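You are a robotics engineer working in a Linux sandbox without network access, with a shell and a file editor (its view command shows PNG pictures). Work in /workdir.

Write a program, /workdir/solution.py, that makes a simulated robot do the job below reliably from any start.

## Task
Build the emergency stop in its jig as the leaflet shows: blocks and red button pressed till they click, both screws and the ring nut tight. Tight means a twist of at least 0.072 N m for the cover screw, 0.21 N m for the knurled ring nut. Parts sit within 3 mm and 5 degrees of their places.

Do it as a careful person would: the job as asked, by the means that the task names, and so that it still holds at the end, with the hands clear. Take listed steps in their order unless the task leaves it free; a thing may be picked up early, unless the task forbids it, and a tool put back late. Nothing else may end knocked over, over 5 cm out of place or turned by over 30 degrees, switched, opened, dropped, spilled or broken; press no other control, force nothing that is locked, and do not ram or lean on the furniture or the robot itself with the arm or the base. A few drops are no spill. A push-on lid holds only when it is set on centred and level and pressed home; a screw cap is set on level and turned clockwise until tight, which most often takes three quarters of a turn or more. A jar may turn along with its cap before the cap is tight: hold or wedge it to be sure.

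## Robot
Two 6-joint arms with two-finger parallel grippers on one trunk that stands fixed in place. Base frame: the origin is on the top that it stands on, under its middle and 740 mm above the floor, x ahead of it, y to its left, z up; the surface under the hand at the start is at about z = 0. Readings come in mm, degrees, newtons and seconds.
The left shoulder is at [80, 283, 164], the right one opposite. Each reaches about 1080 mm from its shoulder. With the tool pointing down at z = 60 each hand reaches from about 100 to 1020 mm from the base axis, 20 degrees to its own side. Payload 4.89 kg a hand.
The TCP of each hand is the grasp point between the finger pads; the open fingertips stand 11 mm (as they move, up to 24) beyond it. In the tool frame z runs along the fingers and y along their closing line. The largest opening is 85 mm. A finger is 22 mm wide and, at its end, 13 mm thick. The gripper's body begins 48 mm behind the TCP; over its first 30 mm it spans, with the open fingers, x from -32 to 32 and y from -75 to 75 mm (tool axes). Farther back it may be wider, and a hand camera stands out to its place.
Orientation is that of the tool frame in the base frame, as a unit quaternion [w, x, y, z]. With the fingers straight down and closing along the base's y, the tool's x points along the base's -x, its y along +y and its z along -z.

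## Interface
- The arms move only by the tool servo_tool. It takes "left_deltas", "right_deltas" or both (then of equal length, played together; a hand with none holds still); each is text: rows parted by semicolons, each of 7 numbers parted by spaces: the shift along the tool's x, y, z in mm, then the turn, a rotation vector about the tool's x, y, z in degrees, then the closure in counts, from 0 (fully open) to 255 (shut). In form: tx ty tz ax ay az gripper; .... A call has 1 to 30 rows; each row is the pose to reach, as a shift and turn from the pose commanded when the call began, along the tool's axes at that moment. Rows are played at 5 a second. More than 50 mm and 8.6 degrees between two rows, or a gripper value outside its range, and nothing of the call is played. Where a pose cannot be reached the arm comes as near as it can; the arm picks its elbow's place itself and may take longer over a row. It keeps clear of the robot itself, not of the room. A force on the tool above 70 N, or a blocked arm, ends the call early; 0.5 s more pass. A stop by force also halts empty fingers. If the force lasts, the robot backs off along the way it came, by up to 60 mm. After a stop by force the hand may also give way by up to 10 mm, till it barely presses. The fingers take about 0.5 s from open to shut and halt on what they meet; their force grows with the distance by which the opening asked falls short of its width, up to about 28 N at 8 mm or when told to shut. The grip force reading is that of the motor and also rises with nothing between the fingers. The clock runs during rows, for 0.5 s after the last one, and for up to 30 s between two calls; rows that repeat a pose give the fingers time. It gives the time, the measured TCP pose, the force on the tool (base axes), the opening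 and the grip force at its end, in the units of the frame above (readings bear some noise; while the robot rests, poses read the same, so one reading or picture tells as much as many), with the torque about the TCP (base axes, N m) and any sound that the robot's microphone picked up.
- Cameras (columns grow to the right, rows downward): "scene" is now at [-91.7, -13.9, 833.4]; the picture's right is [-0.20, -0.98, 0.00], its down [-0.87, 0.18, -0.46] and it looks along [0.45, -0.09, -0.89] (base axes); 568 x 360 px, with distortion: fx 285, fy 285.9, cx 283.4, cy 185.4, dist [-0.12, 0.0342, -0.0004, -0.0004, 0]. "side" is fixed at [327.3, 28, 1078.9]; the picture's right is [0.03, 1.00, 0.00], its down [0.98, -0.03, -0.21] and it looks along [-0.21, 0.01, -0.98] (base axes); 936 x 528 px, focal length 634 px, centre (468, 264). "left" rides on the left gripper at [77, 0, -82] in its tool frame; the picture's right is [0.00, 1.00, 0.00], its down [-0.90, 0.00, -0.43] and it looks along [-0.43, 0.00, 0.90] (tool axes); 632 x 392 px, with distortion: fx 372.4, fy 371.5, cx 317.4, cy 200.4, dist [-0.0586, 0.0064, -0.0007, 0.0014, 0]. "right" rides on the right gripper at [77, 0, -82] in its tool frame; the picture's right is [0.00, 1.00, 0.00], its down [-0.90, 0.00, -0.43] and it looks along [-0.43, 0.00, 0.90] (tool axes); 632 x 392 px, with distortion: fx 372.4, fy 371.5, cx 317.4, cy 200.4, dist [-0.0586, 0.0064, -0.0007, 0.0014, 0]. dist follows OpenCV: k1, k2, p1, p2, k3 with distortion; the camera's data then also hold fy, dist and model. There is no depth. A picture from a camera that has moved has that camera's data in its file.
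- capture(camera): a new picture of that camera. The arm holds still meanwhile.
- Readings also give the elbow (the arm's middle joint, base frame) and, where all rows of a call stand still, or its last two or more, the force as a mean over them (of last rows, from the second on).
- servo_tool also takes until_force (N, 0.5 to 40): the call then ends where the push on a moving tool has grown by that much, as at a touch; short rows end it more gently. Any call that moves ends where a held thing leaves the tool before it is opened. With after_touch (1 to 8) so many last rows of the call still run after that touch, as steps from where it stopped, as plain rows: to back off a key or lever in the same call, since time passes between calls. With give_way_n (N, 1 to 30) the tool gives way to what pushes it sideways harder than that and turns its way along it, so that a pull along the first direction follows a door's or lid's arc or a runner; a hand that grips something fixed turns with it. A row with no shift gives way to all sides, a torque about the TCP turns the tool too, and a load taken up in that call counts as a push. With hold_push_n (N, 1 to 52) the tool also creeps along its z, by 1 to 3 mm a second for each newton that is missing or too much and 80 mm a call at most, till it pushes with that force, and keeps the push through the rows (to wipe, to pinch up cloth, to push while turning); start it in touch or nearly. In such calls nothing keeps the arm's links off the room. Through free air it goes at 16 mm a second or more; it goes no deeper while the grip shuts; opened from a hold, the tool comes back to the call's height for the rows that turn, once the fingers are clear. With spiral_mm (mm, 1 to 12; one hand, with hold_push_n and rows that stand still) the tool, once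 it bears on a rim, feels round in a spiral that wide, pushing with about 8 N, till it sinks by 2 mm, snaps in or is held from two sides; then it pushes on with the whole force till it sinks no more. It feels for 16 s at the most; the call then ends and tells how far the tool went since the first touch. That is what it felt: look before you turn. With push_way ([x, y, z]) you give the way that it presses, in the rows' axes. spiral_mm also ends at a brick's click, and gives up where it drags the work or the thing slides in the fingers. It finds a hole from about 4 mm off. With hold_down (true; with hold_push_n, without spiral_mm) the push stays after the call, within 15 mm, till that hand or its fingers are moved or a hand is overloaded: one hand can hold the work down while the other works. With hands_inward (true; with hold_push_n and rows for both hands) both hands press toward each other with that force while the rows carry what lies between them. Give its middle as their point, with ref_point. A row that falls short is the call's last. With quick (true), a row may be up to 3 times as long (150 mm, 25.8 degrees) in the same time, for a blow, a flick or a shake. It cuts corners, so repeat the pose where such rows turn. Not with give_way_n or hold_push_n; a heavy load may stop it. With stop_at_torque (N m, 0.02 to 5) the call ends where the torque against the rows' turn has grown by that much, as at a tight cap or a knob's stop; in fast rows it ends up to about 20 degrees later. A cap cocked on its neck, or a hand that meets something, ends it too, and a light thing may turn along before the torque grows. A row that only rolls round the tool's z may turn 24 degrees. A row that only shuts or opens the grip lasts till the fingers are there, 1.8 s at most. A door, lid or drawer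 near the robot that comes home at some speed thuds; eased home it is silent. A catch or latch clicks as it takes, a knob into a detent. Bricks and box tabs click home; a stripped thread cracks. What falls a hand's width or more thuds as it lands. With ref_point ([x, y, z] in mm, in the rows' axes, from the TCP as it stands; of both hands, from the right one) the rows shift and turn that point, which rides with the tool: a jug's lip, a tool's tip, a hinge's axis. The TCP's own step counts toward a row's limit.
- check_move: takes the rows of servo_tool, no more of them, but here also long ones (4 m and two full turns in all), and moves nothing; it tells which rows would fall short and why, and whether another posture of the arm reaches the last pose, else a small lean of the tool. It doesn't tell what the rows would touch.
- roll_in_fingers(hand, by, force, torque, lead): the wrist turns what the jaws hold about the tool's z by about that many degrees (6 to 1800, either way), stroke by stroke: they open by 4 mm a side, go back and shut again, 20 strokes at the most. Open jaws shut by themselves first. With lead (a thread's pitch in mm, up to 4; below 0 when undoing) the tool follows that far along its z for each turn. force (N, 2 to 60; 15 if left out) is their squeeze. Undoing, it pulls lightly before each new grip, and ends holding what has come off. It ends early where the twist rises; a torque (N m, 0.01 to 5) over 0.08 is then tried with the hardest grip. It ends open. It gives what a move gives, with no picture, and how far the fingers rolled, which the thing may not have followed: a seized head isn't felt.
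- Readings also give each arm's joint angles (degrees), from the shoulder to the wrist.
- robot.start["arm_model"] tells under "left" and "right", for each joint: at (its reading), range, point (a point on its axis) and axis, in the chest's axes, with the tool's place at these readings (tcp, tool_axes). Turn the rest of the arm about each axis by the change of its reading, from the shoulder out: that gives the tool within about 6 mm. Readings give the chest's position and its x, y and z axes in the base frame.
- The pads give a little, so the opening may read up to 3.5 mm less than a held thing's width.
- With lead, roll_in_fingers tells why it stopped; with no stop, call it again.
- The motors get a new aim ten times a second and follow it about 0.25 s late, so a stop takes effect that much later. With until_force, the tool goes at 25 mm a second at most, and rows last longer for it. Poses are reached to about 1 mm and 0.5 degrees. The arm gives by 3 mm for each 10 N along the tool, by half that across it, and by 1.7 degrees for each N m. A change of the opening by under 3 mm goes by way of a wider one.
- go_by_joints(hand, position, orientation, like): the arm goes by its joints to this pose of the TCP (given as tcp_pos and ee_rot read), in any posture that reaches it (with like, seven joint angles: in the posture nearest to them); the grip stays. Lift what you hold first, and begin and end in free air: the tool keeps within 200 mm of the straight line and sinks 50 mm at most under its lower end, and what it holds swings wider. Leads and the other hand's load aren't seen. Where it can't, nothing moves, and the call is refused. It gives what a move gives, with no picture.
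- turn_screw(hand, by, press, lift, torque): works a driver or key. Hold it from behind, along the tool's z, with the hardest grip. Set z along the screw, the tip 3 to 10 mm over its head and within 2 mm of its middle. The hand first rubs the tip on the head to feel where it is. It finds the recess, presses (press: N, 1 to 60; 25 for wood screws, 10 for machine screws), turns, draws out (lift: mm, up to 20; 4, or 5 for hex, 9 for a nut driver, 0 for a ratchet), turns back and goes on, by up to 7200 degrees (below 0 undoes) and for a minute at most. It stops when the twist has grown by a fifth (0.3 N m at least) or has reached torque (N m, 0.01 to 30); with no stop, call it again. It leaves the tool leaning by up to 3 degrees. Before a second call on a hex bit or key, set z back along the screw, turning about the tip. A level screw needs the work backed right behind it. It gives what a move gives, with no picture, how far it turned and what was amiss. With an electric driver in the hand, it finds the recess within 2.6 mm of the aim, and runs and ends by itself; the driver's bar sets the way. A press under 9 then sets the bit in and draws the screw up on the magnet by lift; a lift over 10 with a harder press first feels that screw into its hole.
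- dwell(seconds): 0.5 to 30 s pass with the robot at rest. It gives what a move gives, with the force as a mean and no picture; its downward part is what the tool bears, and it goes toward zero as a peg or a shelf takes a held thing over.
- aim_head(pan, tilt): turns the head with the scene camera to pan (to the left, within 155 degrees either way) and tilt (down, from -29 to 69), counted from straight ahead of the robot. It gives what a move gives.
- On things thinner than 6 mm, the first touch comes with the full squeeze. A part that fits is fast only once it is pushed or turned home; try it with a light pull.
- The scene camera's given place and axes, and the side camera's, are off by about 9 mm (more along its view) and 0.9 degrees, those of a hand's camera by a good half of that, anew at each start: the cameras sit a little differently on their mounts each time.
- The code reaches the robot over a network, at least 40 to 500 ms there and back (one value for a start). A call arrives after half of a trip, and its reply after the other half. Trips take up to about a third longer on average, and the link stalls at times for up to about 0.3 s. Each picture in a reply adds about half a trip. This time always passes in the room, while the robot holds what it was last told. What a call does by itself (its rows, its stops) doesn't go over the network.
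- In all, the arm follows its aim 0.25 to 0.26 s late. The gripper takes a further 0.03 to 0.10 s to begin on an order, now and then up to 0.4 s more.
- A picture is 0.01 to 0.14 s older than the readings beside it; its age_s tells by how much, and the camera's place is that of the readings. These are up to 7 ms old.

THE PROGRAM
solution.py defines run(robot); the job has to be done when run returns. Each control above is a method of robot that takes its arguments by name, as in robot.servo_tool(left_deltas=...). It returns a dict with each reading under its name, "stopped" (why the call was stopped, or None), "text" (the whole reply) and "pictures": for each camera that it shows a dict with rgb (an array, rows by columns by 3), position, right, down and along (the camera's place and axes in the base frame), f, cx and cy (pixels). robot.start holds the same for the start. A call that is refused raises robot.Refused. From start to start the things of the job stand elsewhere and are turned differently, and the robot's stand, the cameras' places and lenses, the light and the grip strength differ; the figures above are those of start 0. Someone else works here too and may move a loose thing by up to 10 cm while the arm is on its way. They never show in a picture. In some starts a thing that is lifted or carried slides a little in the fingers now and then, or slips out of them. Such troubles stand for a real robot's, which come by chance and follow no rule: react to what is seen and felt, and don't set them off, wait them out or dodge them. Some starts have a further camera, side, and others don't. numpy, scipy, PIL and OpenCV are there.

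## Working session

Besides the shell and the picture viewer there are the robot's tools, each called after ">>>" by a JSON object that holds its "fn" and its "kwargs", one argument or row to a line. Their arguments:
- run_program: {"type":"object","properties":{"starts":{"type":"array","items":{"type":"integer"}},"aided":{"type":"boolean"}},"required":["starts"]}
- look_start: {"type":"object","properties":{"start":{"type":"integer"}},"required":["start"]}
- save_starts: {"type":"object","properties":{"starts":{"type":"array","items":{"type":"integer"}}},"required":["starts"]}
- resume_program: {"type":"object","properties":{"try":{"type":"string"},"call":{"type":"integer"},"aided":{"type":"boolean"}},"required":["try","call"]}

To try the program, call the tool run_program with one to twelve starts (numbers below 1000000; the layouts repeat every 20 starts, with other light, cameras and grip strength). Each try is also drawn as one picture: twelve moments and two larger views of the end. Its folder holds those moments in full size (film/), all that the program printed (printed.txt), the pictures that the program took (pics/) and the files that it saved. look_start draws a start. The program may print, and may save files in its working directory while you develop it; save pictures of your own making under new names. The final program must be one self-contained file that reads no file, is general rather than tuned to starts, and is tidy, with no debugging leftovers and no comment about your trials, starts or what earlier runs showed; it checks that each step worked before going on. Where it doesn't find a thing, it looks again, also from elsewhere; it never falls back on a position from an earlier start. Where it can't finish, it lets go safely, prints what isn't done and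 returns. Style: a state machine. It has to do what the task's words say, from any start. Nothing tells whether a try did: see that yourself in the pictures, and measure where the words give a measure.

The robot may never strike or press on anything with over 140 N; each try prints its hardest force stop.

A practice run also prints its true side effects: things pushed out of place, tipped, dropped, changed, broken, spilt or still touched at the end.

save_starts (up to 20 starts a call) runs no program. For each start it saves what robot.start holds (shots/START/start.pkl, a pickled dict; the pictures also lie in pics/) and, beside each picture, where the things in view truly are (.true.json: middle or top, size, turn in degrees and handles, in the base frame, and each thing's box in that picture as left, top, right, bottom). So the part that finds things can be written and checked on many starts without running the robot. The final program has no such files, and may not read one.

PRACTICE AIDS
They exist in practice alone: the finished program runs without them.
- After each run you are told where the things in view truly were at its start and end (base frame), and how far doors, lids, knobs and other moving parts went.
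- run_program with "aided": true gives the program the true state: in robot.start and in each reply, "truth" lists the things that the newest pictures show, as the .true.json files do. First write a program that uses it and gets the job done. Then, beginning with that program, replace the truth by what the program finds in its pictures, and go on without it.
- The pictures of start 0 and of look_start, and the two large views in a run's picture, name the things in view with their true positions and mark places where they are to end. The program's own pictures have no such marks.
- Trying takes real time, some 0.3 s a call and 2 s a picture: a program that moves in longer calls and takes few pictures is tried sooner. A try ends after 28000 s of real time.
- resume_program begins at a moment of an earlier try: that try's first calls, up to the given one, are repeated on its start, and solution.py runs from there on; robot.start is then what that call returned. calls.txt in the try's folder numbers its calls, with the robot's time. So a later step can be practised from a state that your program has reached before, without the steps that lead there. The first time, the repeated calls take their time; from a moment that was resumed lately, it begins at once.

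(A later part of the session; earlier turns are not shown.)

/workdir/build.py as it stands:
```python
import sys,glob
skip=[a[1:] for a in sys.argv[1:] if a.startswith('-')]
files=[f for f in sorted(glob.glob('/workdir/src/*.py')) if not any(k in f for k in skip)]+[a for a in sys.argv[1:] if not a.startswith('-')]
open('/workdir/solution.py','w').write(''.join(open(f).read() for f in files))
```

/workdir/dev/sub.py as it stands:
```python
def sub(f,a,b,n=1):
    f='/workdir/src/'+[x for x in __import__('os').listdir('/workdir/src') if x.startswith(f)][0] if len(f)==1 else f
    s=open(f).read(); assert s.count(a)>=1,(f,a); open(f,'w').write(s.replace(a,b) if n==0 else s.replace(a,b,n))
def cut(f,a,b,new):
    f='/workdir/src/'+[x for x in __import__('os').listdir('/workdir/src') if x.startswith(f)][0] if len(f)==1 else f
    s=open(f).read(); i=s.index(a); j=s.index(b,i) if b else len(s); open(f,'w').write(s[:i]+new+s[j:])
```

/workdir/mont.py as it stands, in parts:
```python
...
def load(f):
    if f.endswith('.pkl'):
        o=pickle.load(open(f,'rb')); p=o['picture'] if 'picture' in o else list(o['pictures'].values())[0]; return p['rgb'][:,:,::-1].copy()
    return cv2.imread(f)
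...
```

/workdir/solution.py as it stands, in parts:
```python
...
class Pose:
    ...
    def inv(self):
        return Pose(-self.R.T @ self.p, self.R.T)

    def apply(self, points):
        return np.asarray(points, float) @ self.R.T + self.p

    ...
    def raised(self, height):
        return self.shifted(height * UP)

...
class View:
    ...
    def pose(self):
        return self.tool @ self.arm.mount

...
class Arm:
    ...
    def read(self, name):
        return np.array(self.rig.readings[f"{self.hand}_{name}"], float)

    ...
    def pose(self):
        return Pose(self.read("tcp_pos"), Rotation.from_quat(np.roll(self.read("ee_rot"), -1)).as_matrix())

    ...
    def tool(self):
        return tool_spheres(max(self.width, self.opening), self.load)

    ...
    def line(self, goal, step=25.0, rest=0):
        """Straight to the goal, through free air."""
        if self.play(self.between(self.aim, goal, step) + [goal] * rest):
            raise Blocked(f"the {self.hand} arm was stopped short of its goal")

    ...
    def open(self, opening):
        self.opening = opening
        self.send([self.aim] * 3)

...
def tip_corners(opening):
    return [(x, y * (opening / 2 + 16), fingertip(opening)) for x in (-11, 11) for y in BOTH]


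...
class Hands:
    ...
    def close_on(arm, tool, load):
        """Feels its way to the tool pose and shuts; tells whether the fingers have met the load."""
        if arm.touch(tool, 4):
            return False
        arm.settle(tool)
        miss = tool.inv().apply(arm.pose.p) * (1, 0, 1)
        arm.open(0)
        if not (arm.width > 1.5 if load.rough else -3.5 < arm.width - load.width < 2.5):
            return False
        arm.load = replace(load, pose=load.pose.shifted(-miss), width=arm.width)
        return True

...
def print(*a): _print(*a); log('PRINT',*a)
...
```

```bash
cd /workdir; sed -n '/FORCED DROP terminal/,/STEP COVER/p' runs/045_start19/log.txt | grep -E "STEP|TAP|height|uf': 18|PRINT|examine|confirm|grip|held" | sed 's/  */ /g' | cut -c1-190 | awk '/TAP/{n++; if(n%8!=1 && $0 !~ /True/) next} {print}' | head -32
```

```text
PRINT Trouble with TERMINAL: forced terminal block
STEP TERMINAL call 126 t378 real 674
 examine terminal block [288.2 37.9 20. ] y36.2 t180 TRUE [288. 38. 19.] y-54.0 t90 err [ 0.2 -0.1 1. ]
 grip terminal block right y-144 l28 w12 o30.0 c188 end [272.6 42.5 334.6] y60 l76
 confirm terminal block [288.7 38.2 20. ] y36.1 t180 TRUE [288. 38. 19.] y-54.0 t90 err [0.7 0.2 1. ]
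 held terminal block d[-0.2 0.2 0.1] rot[ 0.2 0.6 -0.1] a0.81 at[4.6 0.3 8.8] tilt 76.7 TRUE [ 234. -114. 255.] y-150.0 t166 err [ 0.6 -0.4 -0.9]
 held terminal block d[1.3 0.3 0.1] rot[-0.4 0. -0. ] a0.44 at[ 1.7 0.4 48.6] tilt 0.2 TRUE [131. 18. 82.] y90.0 t90 err [ 0.2 2.1 -0.2]
 TAP terminal block False from [ 0. -0.2 8.3] to [0.4 0.2 4.9] tool[ 0.2 0.4 -0. ]
 held terminal block d[ 0.3 -0. -0.5] rot[-0.2 -0.5 -0. ] a0.38 at[ 1.8 0.5 48.1] tilt 0.6 TRUE [129. 17. 84.] y90.0 t90 err [0.4 2. 0.2]
 TAP terminal block False from [-0.3 -1.1 8.9] to [-0.3 -1.1 5.2] tool[-1.1 -0.3 -0. ]
 held terminal block d[ 0.9 -0.1 0.5] rot[0.1 5.1 0.1] a0.44 at[ 4.4 0.4 48.5] tilt 5.2 TRUE [128. 15. 82.] y90.0 t90 err [ 0.8 2.4 -0.4]
 TAP terminal block False from [0.3 0.2 8.7] to [0.7 0.3 4.8] tool[ 0.3 0.7 -0. ]
 held terminal block d[ 0.1 0. -0.2] rot[ 0.2 0.9 -0.1] a0.40 at[ 4.8 0.4 48.3] tilt 0.7 TRUE [129. 15. 84.] y90.0 t90 err [ 0.4 2.7 -0.6]
 TAP terminal block False from [-0.7 -0.3 21. ] to [-0.4 -0.1 4.8] tool[-0.1 -0.4 0. ]
 held terminal block d[ 0.1 0. -0. ] rot[0.1 0.2 0. ] a0.36 at[ 5. 0.4 48.3] tilt 0.3 TRUE [129. 14. 83.] y90.0 t90 err [-0.1 1.9 -0.5]
 TAP terminal block False from [-0.4 -0.3 9.4] to [ 0. -0.2 4.9] tool[-0.2 0. 0. ]
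PRINT Trouble with TERMINAL: the terminal block does not go into its place
 held terminal block d[-1.5 -0.5 0. ] rot[ 0.6 -5.5 0.4] a0.43 at[ 1.6 -0.4 48.4] tilt 5.9 TRUE [272. 0. 66.] y140.0 t90 err [-0.1 0.4 -0.6]
STEP TERMINAL call 305 t705 real 1138
 examine terminal block [269.6 3.6 19. ] y50.7 t90 TRUE [269. 3. 19.] y140.0 t90 err [0.6 0.6 0. ]
 grip terminal block left y51 l0 w12 o30.0 c90 end [240. 34.6 154.1] y-120 l45
 confirm terminal block [269.2 3.1 19. ] y50.8 t90 TRUE [269. 3. 19.] y140.0 t90 err [0.2 0.1 0. ]
 held terminal block d[-0.1 -0.1 0.3] rot[-0.3 -1.2 -0.1] a0.68 at[ 8.9 -0.1 18.2] tilt 43.5 TRUE [290. -73. 150.] y30.0 t45 err [-0.7 0.2 0.1]
 held terminal block d[-0.7 -0.1 1.7] rot[ 0.5 -0.5 0.1] a0.67 at[-0.3 -0.3 50.6] tilt 0.7 TRUE [130. 20. 81.] y89.0 t1 err [-0.4 -1.1 -1.9]
 TAP terminal block False from [-0.6 -0.4 8.9] to [-0.4 0.6 4.6] tool[ 0.6 -0.4 0. ]
 TAP terminal block True from [-0.2 -1.3 8.6] to [ 0.1 -1.3 -1.1] tool[-1.3 0.1 -0. ]
 height 0.4 a0.79
STEP COVER call 343 t807 real 1288
```

```bash
cd /workdir; python3 - <<'EOF'
exec(open('/workdir/dev/sub.py').read())
sub('h',"""        miss = tool.inv().apply(arm.pose.p) * (1, 0, 1)
""","""        if tool.apply(tip_corners(load.width))[:, 2].min() < load.thing.ground + 0.5:
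            arm.line(arm.aim.raised(-1.5))      # keeps the fingertips from riding up on a thin thing
        miss = tool.inv().apply(arm.pose.p) * (1, 0, 1)
""")
EOF
python3 build.py; python3 - <<'EOF'
import ast,re,collections
s=open('/workdir/solution.py').read(); t=ast.parse(s)
for i,l in enumerate(s.split('\n'),1):
    if len(l)>120: print(i,len(l),l.strip()[:150])
W=collections.Counter(re.findall(r'\w+',s)); names=set()
for n in ast.walk(t):
    if isinstance(n,(ast.FunctionDef,ast.ClassDef)): names.add(n.name)
    if isinstance(n,ast.Name) and isinstance(n.ctx,ast.Store): names.add(n.id)
    if isinstance(n,ast.Attribute) and isinstance(n.ctx,ast.Store): names.add(n.attr)
    if isinstance(n,ast.alias): names.add((n.asname or n.name).split('.')[-1])
print([n for n in names if W[n]<2])
for f in ast.walk(t):
    if isinstance(f,ast.FunctionDef):
        st={n.id for n in ast.walk(f) if isinstance(n,ast.Name) and isinstance(n.ctx,ast.Store)}|{a.arg for a in f.args.args}; ld={n.id for n in ast.walk(f) if isinstance(n,ast.Name) and isinstance(n.ctx,ast.Load)}
        u=st-ld-{'_','self'}
        if u: print(f.name,u)
EOF
```

```text
773 121 return self.fit + max(self.likely, -0.05) > 0.85 and self.agreement > (0.3 if shape in (DRIVER, SCREW) else 0.55)
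['__matmul__']
```

```bash
cd /workdir; ls; wc -l src/*.py solution.py; cat build.py; ls dev; cat dev/testB.py; cat dev/droptest.py
```

```text
build.py
dev
lg.sh
log.txt
mont.py
pics
runs
shots
solution.py
src
start0
t.py
tab.py
v
   136 src/a_head.py
   263 src/b_shapes.py
    82 src/c_kin.py
   521 src/d_vision.py
   341 src/e_motion.py
   268 src/f_grips.py
   182 src/g_scout.py
   301 src/h_hands.py
   132 src/i_driver.py
   255 src/j_job.py
  2481 solution.py
  4962 total
import sys,glob
skip=[a[1:] for a in sys.argv[1:] if a.startswith('-')]
files=[f for f in sorted(glob.glob('/workdir/src/*.py')) if not any(k in f for k in skip)]+[a for a in sys.argv[1:] if not a.startswith('-')]
open('/workdir/solution.py','w').write(''.join(open(f).read() for f in files))
base0.py
cases.py
collect.py
droptest.py
dry.py
e3.npy
e_r3.npy
e_r4.npy
harness.py
lib.py
loadjob.py
mount0.pkl
mount1.pkl
mount10.pkl
mount11.pkl
mount12.pkl
mount13.pkl
mount14.pkl
mount15.pkl
mount16.pkl
mount17.pkl
mount18.pkl
mount19.pkl
mount2.pkl
mount3.pkl
mount4.pkl
mount5.pkl
mount6.pkl
mount7.pkl
mount8.pkl
mount9.pkl
show.py
sub.py
t_cal.py
t_col.py
t_d2.py
t_drv.py
t_find.py
t_held.py
t_hover.py
t_leaf.py
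t_lying.py
t_plan.py
t_plan2.py
t_scr.py
t_screw.py
t_screwfit.py
t_term.py
testA.py
testB.py
truth.py
vis0.py
x.py
x1.py
ORDER='SURVEY CALIBRATE INVENTORY COVER RING NUT BUTTON'.split()
PLAN={'switch':0,'cover':1,'legend ring':1,'ring nut':1,'red button':1}
TRIALS={'legend ring':2,'ring nut':3}

# ---- test of the recovery: the fingers open on the way
import random
DROPS=Counter(); RND=[None]
_follow=Arm.follow
def follow(self,corners):
    if self.load and DROPS[self.load.thing.name]<PLAN.get(self.load.thing.name,0) and ARMED[0]:
        poses=[q for a,b in zip(corners,corners[1:]) for q in self.between(a,b,32)]
        if len(poses)>2 and RND[0].random()<0.8:
            thing=self.load.thing; DROPS[thing.name]+=1
            k=RND[0].randrange(1,len(poses)); 
            if k>8: self.play(poses[:k-6]); poses=poses[k-6:]; k=6
            a=self.rows(poses[:k]); self.opening=self.load.width+14; b=self.rows(poses[k:k+2]); self.opening=0
            self.rig.call('servo_tool',**{self.hand+'_deltas':a+'; '+b}); self.take_aim()
            self.load=None; thing.lose(self.pose.p); log('FORCED DROP',thing.name,self.pose.p)
            raise Dropped('forced '+thing.name)
    _follow(self,corners)
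Arm.follow=follow
ARMED=[True]
_insert=Hands.insert
def insert(self,arm,seat,place):
    name=arm.load.thing.name
    if seat.slides and DROPS[name]>=PLAN.get(name,0) and not DROPS['spiral'+name]:
        DROPS['spiral'+name]=1
        arm.travel((self.case.pose @ place @ arm.load.pose.inv()).raised(seat.hover))
        for k in range(TRIALS.get(name,0)):
            end=self.line_up(arm)@place@arm.load.pose.inv(); off=(1.8+0.3*k)*toward(RND[0].random()*360)
            clear=end.raised(seat.rim+3); arm.line(clear.shifted(off)); bottom=end.p[2]+seat.thread
            if not self.press_in(arm,seat,bottom):
                t=self.rig.readings['t']; r=self.slide_in(arm,seat,bottom); log('SPIRAL',name,r,off,arm.pose.p-end.p,arm.force,round(self.rig.readings['t']-t))
            else: r=True
            if r and seat.thread and k==TRIALS[name]-1: return
            arm.draw_up(clear.p[2]); arm.line(arm.aim.at_height(end.p[2]+seat.hover),6)
    _insert(self,arm,seat,place)
Hands.insert=insert
def work(self):
    RND[0]=random.Random(int(1000*abs(self.rig.readings['left_tcp_pos'][0]))+int(self.rig.readings['pictures']['left']['rgb'].sum()))
    for name in ORDER:
        self.step=Step[name] if name!='DRIVER' else Step.TIGHTEN_FIRST_SCREW
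        t0=self.rig.readings['t']
        for k in range(5):
            if self.rig.readings['t']>t0+550: continue
            try:
                if name=='DRIVER':
                    log('STEP DRIVER call',N[0])
                    heads=[seat.pose.apply(44*UP) for shape,seat in PARTS.values() if shape is SCREW]
                    self.screwdriver=self.screwdriver or Screwdriver(self.hands,self.driver,self.case.pose.apply(heads))
                    arm=self.screwdriver.hold(); arm.travel(turning_poses(arm,self.case.pose.apply(heads[0])+FROM_BEHIND.p,tool_spheres(HANDLE))[0][0].raised(26))
                else: self.act()
                break
            except Failed as failure:
                print(f"Trouble with {name}: {failure}"); ARMED[0]=False; self.make_safe(); ARMED[0]=True
                if isinstance(failure,Missing): failure.part.lose(failure.part.middle)
        else:
            print('GAVE UP',name)
            if 'SCREW' not in name: return
    self.step=Step.DONE
Job.work=work
```

```bash
cd /workdir; cat src/a_head.py src/b_shapes.py src/c_kin.py
```

```text
"""Builds an emergency stop in its jig with a two-armed robot.

The job is a state machine (class Job) that follows the leaflet: two contact
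blocks, the terminal block, the cover, two screws, the legend ring, the ring
nut and the red button.  Lengths are in mm, angles in degrees, forces in N.
"""
import itertools
import math
from collections import Counter
from dataclasses import dataclass, replace
from enum import Enum
from functools import cached_property

import cv2
import numpy as np
from scipy.ndimage import gaussian_filter1d, median_filter
from scipy.sparse.csgraph import dijkstra
from scipy.spatial.transform import Rotation


class Failed(Exception):
    """A step did not work."""


class Blocked(Failed):
    """The arm has no clear way to a pose."""


class Dropped(Failed):
    """The thing in the hand has left it."""


class OutOfTime(Exception):
    """The job has taken far longer than it should."""


class Missing(Failed):
    """A part that was set into its place is not there."""

    def __init__(self, part):
        super().__init__(f"the {part.name} is not in its seat")
        self.part = part


# ---------------------------------------------------------------- geometry

UP = np.array([0.0, 0.0, 1.0])
DOWNWARD = np.diag([-1.0, 1.0, -1.0])


def vec(*values):
    return np.array(values, float)


def norm(v):
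    return np.linalg.norm(v, axis=-1)


def unit(v):
    return v / np.maximum(norm(v)[..., None], 1e-9)


def wrap(angle, period=360.0):
    return (angle + period / 2) % period - period / 2


def bearing(v):
    return math.degrees(math.atan2(v[1], v[0]))


def toward(angle):
    return vec(math.cos(math.radians(angle)), math.sin(math.radians(angle)), 0)


def turn(rotvec):
    return Rotation.from_rotvec(np.array(rotvec, float), degrees=True).as_matrix()


def rotvec_of(matrix):
    return Rotation.from_matrix(matrix).as_rotvec(degrees=True)


def swing(a, b):
    """Rotation vector of the shortest turn from direction a to direction b."""
    axis = np.cross(a, b)
    return unit(axis) * math.degrees(math.atan2(norm(axis), np.dot(a, b)))


@dataclass(eq=False)
class Pose:
    """A rigid placement: origin p and axes R (columns)."""
    p: np.ndarray
    R: np.ndarray

    def __matmul__(self, other):
        return Pose(self.p + self.R @ other.p, self.R @ other.R)

    def inv(self):
        return Pose(-self.R.T @ self.p, self.R.T)

    def apply(self, points):
        return np.asarray(points, float) @ self.R.T + self.p

    def shifted(self, shift):
        return Pose(self.p + shift, self.R)

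    def raised(self, height):
        return self.shifted(height * UP)

    def at_height(self, z):
        return self.raised(z - self.p[2])

    def turned(self, rotvec, about=None):
        """This pose after a turn round a point (its origin if left out), in base axes."""
        about, R = self.p if about is None else about, turn(rotvec)
        return Pose(about + R @ (self.p - about), R @ self.R)

    def angle_to(self, other):
        return float(norm(rotvec_of(self.R.T @ other.R)))

    @property
    def yaw(self):
        return bearing(self.R[:, 0])

    @property
    def tilt(self):
        return math.degrees(math.acos(np.clip(self.R[2, 2], -1, 1)))


def upright(x=0.0, y=0.0, z=0.0, yaw=0.0):
    return Pose(vec(x, y, z), turn([0, 0, yaw]))


def pointing_down(p, yaw=0.0, lean=0.0):
    """A tool pose; lean > 0 swings the fingertips away from the camera."""
    return Pose(np.array(p, float), turn([0, 0, yaw]) @ turn([0, -lean, 0]) @ DOWNWARD)


# ------------------------------------------------------------------ shapes

def beads(a, b, radius, count):
    """Spheres along a link; a and b may hold one point for each pose."""
    share = np.linspace(0, 1, count)[:, None]
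    a, b = np.asarray(a, float)[..., None, :], np.asarray(b, float)[..., None, :]
    return a + (b - a) * share, np.full(count, float(radius))


def join(chains):
    return (np.concatenate([c[0] for c in chains], axis=-2),
            np.concatenate([c[1] for c in chains]))


def gap(a, b):
    """Least distance between two sets of spheres, for each pose."""
    squares = ((a[0] ** 2).sum(-1)[..., :, None] + (b[0] ** 2).sum(-1)[..., None, :]
               - 2 * a[0] @ np.swapaxes(b[0], -1, -2))
    return (np.sqrt(np.maximum(squares, 0)) - a[1][:, None] - b[1]).min(axis=(-1, -2))


@dataclass
class Solid:
    """A box (half sizes hx, hy) or, without hy, a cylinder (radius hx) or a cone
    (radius top at its upper end).  With z0 = z1 it is only an outline on a face."""
    z0: float
    z1: float
    hx: float
    hy: float = None
    x: float = 0.0
    y: float = 0.0
    top: float = None
    colour: str = None
    drawn: bool = True
    smooth: bool = False    # it runs into its neighbours without an edge

    @property
    def flat(self):
        return self.z1 == self.z0

    @cached_property
    def middle(self):
        return vec(self.x, self.y, (self.z0 + self.z1) / 2)

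    @property
    def radii(self):
        return self.hx, self.hx if self.top is None else self.top

    @cached_property
    def half(self):
        wide = max(self.radii)
        return vec(wide, wide if self.hy is None else self.hy, (self.z1 - self.z0) / 2)

    @cached_property
    def corners(self):
        if self.hy is not None:
            return self.middle + self.half * np.array(list(itertools.product((-1, 1), repeat=3)))
        ring = np.array([toward(a) for a in range(0, 360, 20)])
        return np.vstack([vec(self.x, self.y, z) + r * ring for z, r in zip((self.z0, self.z1), self.radii)])

    def edges(self, eye):
        """Points on the edges and outlines as seen from eye, and the edges' directions."""
        lines, points, along = [], [np.zeros((0, 3))], [np.zeros((0, 3))]
        levels = [self.z1] if self.flat else [self.z0, self.z1]
        if self.hy is not None:
            signs = np.array([(1, 1), (-1, 1), (-1, -1), (1, -1)])
            ring = [[vec(self.x + sx * self.hx, self.y + sy * self.hy, z) for sx, sy in signs] for z in levels]
            lines += [(level[i - 1], level[i]) for level in ring for i in range(4)]
            lines += [] if self.flat else list(zip(*ring))
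        else:
            for z, r in () if self.smooth else zip(levels, self.radii):
                out = np.array([toward(a) for a in np.arange(0, 360, 360 / int(np.clip(2 * r, 12, 32)))])
                points.append(vec(self.x, self.y, z) + r * out)
                along.append(np.cross(UP, out))
            if not self.flat:
                (r0, r1), sight = self.radii, eye - self.middle
                ratio = (r0 + (r1 - r0) * (eye[2] - self.z0) / (self.z1 - self.z0)) / max(norm(sight[:2]), 1e-6)
                for side in (1, -1) if abs(ratio) < 0.95 else ():
                    out = toward(bearing(sight) + side * math.degrees(math.acos(ratio)))
                    lines.append((vec(self.x, self.y, self.z0) + r0 * out, vec(self.x, self.y, self.z1) + r1 * out))
        for a, b in lines:
            length = norm(b - a)
            count, trim = int(np.clip(length / 3, 2, 14)), np.clip(2.0 / length, 0.06, 0.3)
            points.append(a + (b - a) * np.linspace(trim, 1 - trim, count)[:, None])
            along.append(np.tile((b - a) / length, (count, 1)))
        return np.vstack(points), np.vstack(along)

    def hides(self, points, eye):
        """Whether the solid stands between each point and the eye."""
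        start, way, half = points - self.middle, eye - points, self.half - 0.5
        way = np.where(np.abs(way) < 1e-6, 1e-6, way)
        enter, leave = (-np.sign(way) * half - start) / way, (np.sign(way) * half - start) / way
        if self.hy is None:
            a, b = (way[:, :2] ** 2).sum(1), (way[:, :2] * start[:, :2]).sum(1)
            root = np.sqrt(np.maximum(b * b - a * ((start[:, :2] ** 2).sum(1) - (min(self.radii) - 0.5) ** 2), 0))
            enter[:, :2], leave[:, :2] = ((-b - root) / a)[:, None], ((-b + root) / a)[:, None]
        return np.maximum(enter.max(1), 0) < leave.min(1)

    def gap(self, centres, radii):
        """Least distance to spheres given in the solid's own frame, for each pose."""
        q = np.abs(centres - self.middle)
        if self.hy is None:
            d = np.stack([norm(q[..., :2]) - self.half[0], q[..., 2] - self.half[2]], axis=-1)
        else:
            d = q - self.half
        return (norm(np.maximum(d, 0)) + np.minimum(d.max(-1), 0) - radii).min(-1)

    def section(self, z):
        """Its outline at this height."""
        low, high = self.corners[self.corners[:, 2] == self.z0], self.corners[self.corners[:, 2] == self.z1]
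        return low + (high - low) * (z - self.z0) / (self.z1 - self.z0)

    def cloud(self):
        spans = [np.linspace(-h, h, math.ceil(h / 1.5) + 1) for h in self.half]
        if self.hy is not None:
            return self.middle + np.array(list(itertools.product(*spans)))
        rims = np.vstack([self.section(z) for z in self.middle[2] + spans[2]])
        return np.vstack([rims * (share, share, 1) for share in np.linspace(1, 0.3, math.ceil(self.hx / 4))])

    def spheres(self):
        radius = max(self.half.min(), 7.0)
        spans = [np.linspace(-1, 1, math.ceil(h / radius * 1.3)) * (h - radius) if h > radius else [0.0]
                 for h in self.half]
        centres = self.middle + np.array(list(itertools.product(*spans)))
        return centres, np.full(len(centres), radius * 1.15)


@dataclass(eq=False)
class Shape:
    """Solids in a frame whose z is up when the thing stands as it is built in."""
    colour: str
    solids: list
    period: float = 180.0       # it looks the same after this turn about z; 0 if round
    two_faced: bool = False     # its outline is the same upside down

    @property
    def bodies(self):
        return [s for s in self.solids if not s.flat]

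    @cached_property
    def corners(self):
        return np.vstack([s.corners for s in self.bodies])

    @cached_property
    def middle(self):
        return (self.corners.min(0) + self.corners.max(0)) / 2

    @cached_property
    def spheres(self):
        return join([s.spheres() for s in self.bodies])

    @cached_property
    def cloud(self):
        """Points that fill it."""
        return np.vstack([s.cloud() for s in self.bodies])

    def turned_over(self, pose):
        return pose.turned(180 * pose.R[:, 0], pose.apply(self.middle))

    def edges(self, eye):
        """The edge points that the shape itself does not hide, and their directions."""
        points, along = map(np.vstack, zip(*[s.edges(eye) for s in self.solids if s.drawn]))
        seen = ~np.any([s.hides(points, eye) for s in self.bodies], axis=0)
        return points[seen], along[seen]

    def carrying(self, other, seat):
        """This shape with another one standing on it, turned by a multiple of 90 degrees."""
        across, added = abs(seat.R[0, 0]) < 0.5, []
        for s in other.solids:
            x, y, z = seat.apply([s.x, s.y, 0])
            s = replace(s, x=x, y=y, z0=s.z0 + z, z1=s.z1 + z)
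            added.append(replace(s, hx=s.hy, hy=s.hx) if across and s.hy is not None else s)
        return Shape(self.colour, self.solids + added, self.period)


def mark(z, hx, hy=None, x=0.0, y=0.0, colour=None):
    return Solid(z, z, hx, hy, x, y, colour=colour)


def lathed(*profile, colour=None):
    """Cones that join the (height, radius) points of a smooth outline."""
    return [Solid(z0, z1, r0, top=r1, colour=colour, smooth=True) for (z0, r0), (z1, r1) in zip(profile, profile[1:])]


BOTH = (1, -1)
JIG = Shape("wood", [Solid(0, 18, 80, 50, colour="wood", drawn=False), mark(18, 80, 50, colour="wood"),
                     Solid(18, 30, 57.5, 29.5, colour="grey", drawn=False)]
            + [mark(18, 3.8, x=69 * sx, y=38 * sy) for sx in BOTH for sy in BOTH])
CASE = Shape("grey", [mark(30, 56, 29, colour="grey"), mark(16, 6.4, 19.4, x=31)]
             + [part for s in BOTH for part in (
                 Solid(18, 30, 8, 29, x=48 * s, drawn=False), Solid(18, 30, 40, 3.5, y=25.5 * s, drawn=False),
                 Solid(30, 34, 40, 1.2, y=23.2 * s, drawn=False), mark(30, 2.7, x=49 * s),
                 mark(16, 7.4, 16.4, x=9 * s))], 360)
TRAY = Shape("wood", [Solid(0, 30, 75, 65, colour="wood")])
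CONTACT = Shape("red", [Solid(0, 40, 16, 7, colour="red"), Solid(40, 42, 3, 3)]
                + [mark(40, 2.7, x=10 * s, colour="steel") for s in BOTH])
TERMINAL = Shape("green", [Solid(0, 40, 19, 6, colour="green")]
                 + [mark(40, 2.7, x=x, colour="steel") for x in (-13.5, -4.5, 4.5, 13.5)])
COVER = Shape("grey", [Solid(0, 34, 56, 29, colour="grey"), Solid(34, 50, 10.6, colour="grey"), mark(50, 6.35)]
              + [mark(34, 2.8, x=49 * s) for s in BOTH])
SCREW = Shape("steel", [Solid(0, 1.2, 1.2, drawn=False), Solid(1.2, 40, 2.4, colour="steel"),
                        Solid(40, 44, 4.4, colour="steel")], 0)
RING = Shape("yellow", [Solid(0, 4, 27, colour="yellow"), mark(4, 11.5)], 0, two_faced=True)
NUT = Shape("black", [Solid(0, 11, 16, colour="black"), mark(11, 11.4)], 0, two_faced=True)
BUTTON = Shape("red", [Solid(0, 13, 6), Solid(13, 24, 10, colour="red"), Solid(24, 32, 20, colour="red"),
                       Solid(32, 36, 20, top=13, colour="red", drawn=False)], 0)
DRIVER = Shape("blue", [Solid(0, 4, 0.8, top=2.8), Solid(99, 104, 10, top=12.8, colour="blue")]
               + lathed((4, 2.9), (99, 2.9)) + lathed((104, 12.8), (124, 12.4), colour="blue")
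               + lathed((124, 12.5), (142, 15.5), (190, 16.3)) + lathed((190, 16.3), (203, 12), colour="blue")
               + [mark(14, 2.9), mark(124, 12.6), mark(190, 16.3)], 0)
LEAFLET = Shape("white", [Solid(0, 297, 2, 210, colour="white")], 360)


@dataclass(eq=False)
class Thing:
    """Something on the bench; pose is None while its place is not known."""
    name: str
    shape: Shape
    pose: Pose = None
    ground: float = 0.0     # the height of what it stands on
    doubt: float = 0.0      # how far off its pose may be
    trail: np.ndarray = None    # where to look for it first
    home: Pose = None       # where it was first picked up
    fitted: bool = False
    rough: bool = False     # its pose is no more than a guess

    @property
    def loose(self):
        return not self.fitted and self.shape not in (JIG, CASE, TRAY, LEAFLET)

    @property
    def lying(self):
        return self.pose.tilt > 20

    @property
    def top(self):
        return self.pose.apply(self.shape.corners)[:, 2].max()

    @property
    def middle(self):
        return self.pose.apply(self.shape.middle)

    @property
    def at_home(self):
        near = norm(self.middle - self.home.apply(self.shape.middle)) < 25
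        return near and self.pose.R[:, 2] @ self.home.R[:, 2] > 0.96

    def lose(self, trail):
        self.pose, self.trail, self.fitted, self.rough = None, trail * (1 - UP), False, False

    def touches(self, other, within):
        centres, radii = self.shape.spheres
        return other.gap((self.pose.apply(centres), radii)) < within

    def hides(self, points, eye):
        back = self.pose.inv()
        return np.any([s.hides(back.apply(points), back.apply(eye)) for s in self.shape.bodies], axis=0)

    def gap(self, spheres):
        centres = self.pose.inv().apply(spheres[0])
        return np.min([s.gap(centres, spheres[1]) for s in self.shape.bodies], axis=0)

# ------------------------------------------------- arm model and obstacles

SIDE = {"left": 1, "right": -1}
OTHER = {"left": "right", "right": "left"}
UPPER_ARM, FOREARM, WRIST_STEP, TOOL_LENGTH = 425.0, 392.0, 100.0, 242.0
UPPER_ARM_OFFSET, FOREARM_OFFSET, WRIST_OFFSET = 138.0, 7.0, 134.0
ROLL_LIMIT = 172.0
ROOM = (vec(-300, -745, -100), vec(715, 745, 1300))


def fingertip(opening):
    """How far the fingertips stand beyond the TCP."""
    return float(np.interp(opening, [0, 20, 42, 58, 72, 85], [24, 24.2, 22.3, 19.5, 15.8, 11]))


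def gripper_spheres(opening):
    """The gripper with its camera as spheres in the tool frame."""
    tip, pad = fingertip(opening), opening / 2
    chains = [beads([0, 0, -140], [0, 0, -95], 40, 3), beads([0, 0, -70], [0, 0, -70], 30, 1),
              beads([40, 0, -110], [79, 0, -92], 19, 3), beads([-42, 0, -102], [-42, 0, -82], 20, 2)]
    for s in BOTH:
        chains += [beads([0, s * 30, -68], [0, s * 58, -74], 20, 3),
                   beads([0, s * 60, -58], [0, s * 62, -44], 17, 2),
                   beads([0, s * (pad + 17), tip - 42], [0, s * (pad + 24), tip - 52], 15, 2)]
        for x in BOTH:
            chains += [beads([4.5 * x, s * (pad + 6.5), tip - 6.5], [4.5 * x, s * (pad + 7.5), tip - 30], 6.5, 4),
                       beads([10 * x, s * (pad + 1), tip - 1], [10 * x, s * (pad + 12), tip - 1], 1, 2)]
    return join(chains)


MAST = join([beads([0, 0, 20], [0, 0, 60], 50, 2), beads([0, 0, 100], [-160, 0, 780], 30, 24),
             beads([-150, 0, 850], [-150, 0, 850], 130, 1)])
MAST_BAR = Solid(93, 113, 109, 25, x=-30)


def column(base):
    return beads(base - 120 * UP, base + 15 * UP, 62, 4)


class Skeleton:
    """One arm with its elbow up, for a row of tool poses (p: n x 3, R: n x 3 x 3)."""

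    def __init__(self, hand, base, p, R):
        s, z_tool = SIDE[hand], R[:, :, 2]
        self.base, self.p, self.R = base, p, R
        self.wrist3 = p - TOOL_LENGTH * z_tool
        d = self.wrist3 - base
        radius = np.maximum(norm(d[:, :2]), 1)
        heading = np.arctan2(d[:, 1], d[:, 0]) + s * np.arcsin(np.minimum(WRIST_OFFSET / radius, 1))
        ahead = np.c_[np.cos(heading), np.sin(heading), 0 * heading]
        self.aside = s * np.c_[np.sin(heading), -np.cos(heading), 0 * heading]
        step = unit(s * np.cross(self.aside, z_tool))
        self.wrist2 = self.wrist3 - WRIST_STEP * step
        self.wrist1 = self.wrist2 - WRIST_OFFSET * self.aside
        out, up = ((self.wrist1 - base) * ahead).sum(1), self.wrist1[:, 2] - base[2]
        span = np.clip(np.hypot(out, up), 40, UPPER_ARM + FOREARM)
        shoulder = np.arctan2(out, up) - np.arccos(np.clip(
            (span**2 + UPPER_ARM**2 - FOREARM**2) / (2 * span * UPPER_ARM), -1, 1))
        self.elbow = base + UPPER_ARM * (np.sin(shoulder)[:, None] * ahead + np.cos(shoulder)[:, None] * UP)
        self.heading = np.degrees(heading)
        self.roll = np.degrees(np.arctan2((np.cross(step, R[:, :, 0]) * z_tool).sum(1),
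                                          -(step * R[:, :, 0]).sum(1)))
        self.reachable = ((radius > WRIST_OFFSET + 25) & (span > 135) & (span < 805)
                          & (np.degrees(shoulder) > -90) & (np.abs(self.roll) < ROLL_LIMIT)
                          & (np.abs(self.heading) < 160) & (np.abs((self.aside * z_tool).sum(1)) < 0.9))

    def spheres(self, tool):
        """Groups of spheres: column and upper arm, forearm, wrist, gripper."""
        side, base, z_tool = self.aside, np.broadcast_to(self.base, self.p.shape), self.R[:, :, 2]
        upper = join([column(base), beads(base + 50 * side, base + 152 * side, 62, 4),
                      beads(base + UPPER_ARM_OFFSET * side, self.elbow + UPPER_ARM_OFFSET * side, 52, 11)])
        fore = join([beads(self.elbow + 25 * side, self.elbow + 148 * side, 58, 4),
                     beads(self.elbow + FOREARM_OFFSET * side, self.wrist1 + FOREARM_OFFSET * side, 41, 12),
                     beads(self.wrist1 - 14 * side, self.wrist1 + 50 * side, 42, 3)])
        step = unit(self.wrist3 - self.wrist2)
        wrist = join([beads(self.wrist2 - 50 * side, self.wrist2, 42, 2),
                      beads(self.wrist2 - 12 * step, self.wrist3, 42, 4),
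                      beads(self.wrist3 - 20 * z_tool, self.wrist3 + 75 * z_tool, 42, 4)])
        gripper = (self.p[:, None] + tool[0] @ self.R.transpose(0, 2, 1), tool[1])
        return upper, fore, wrist, gripper
```

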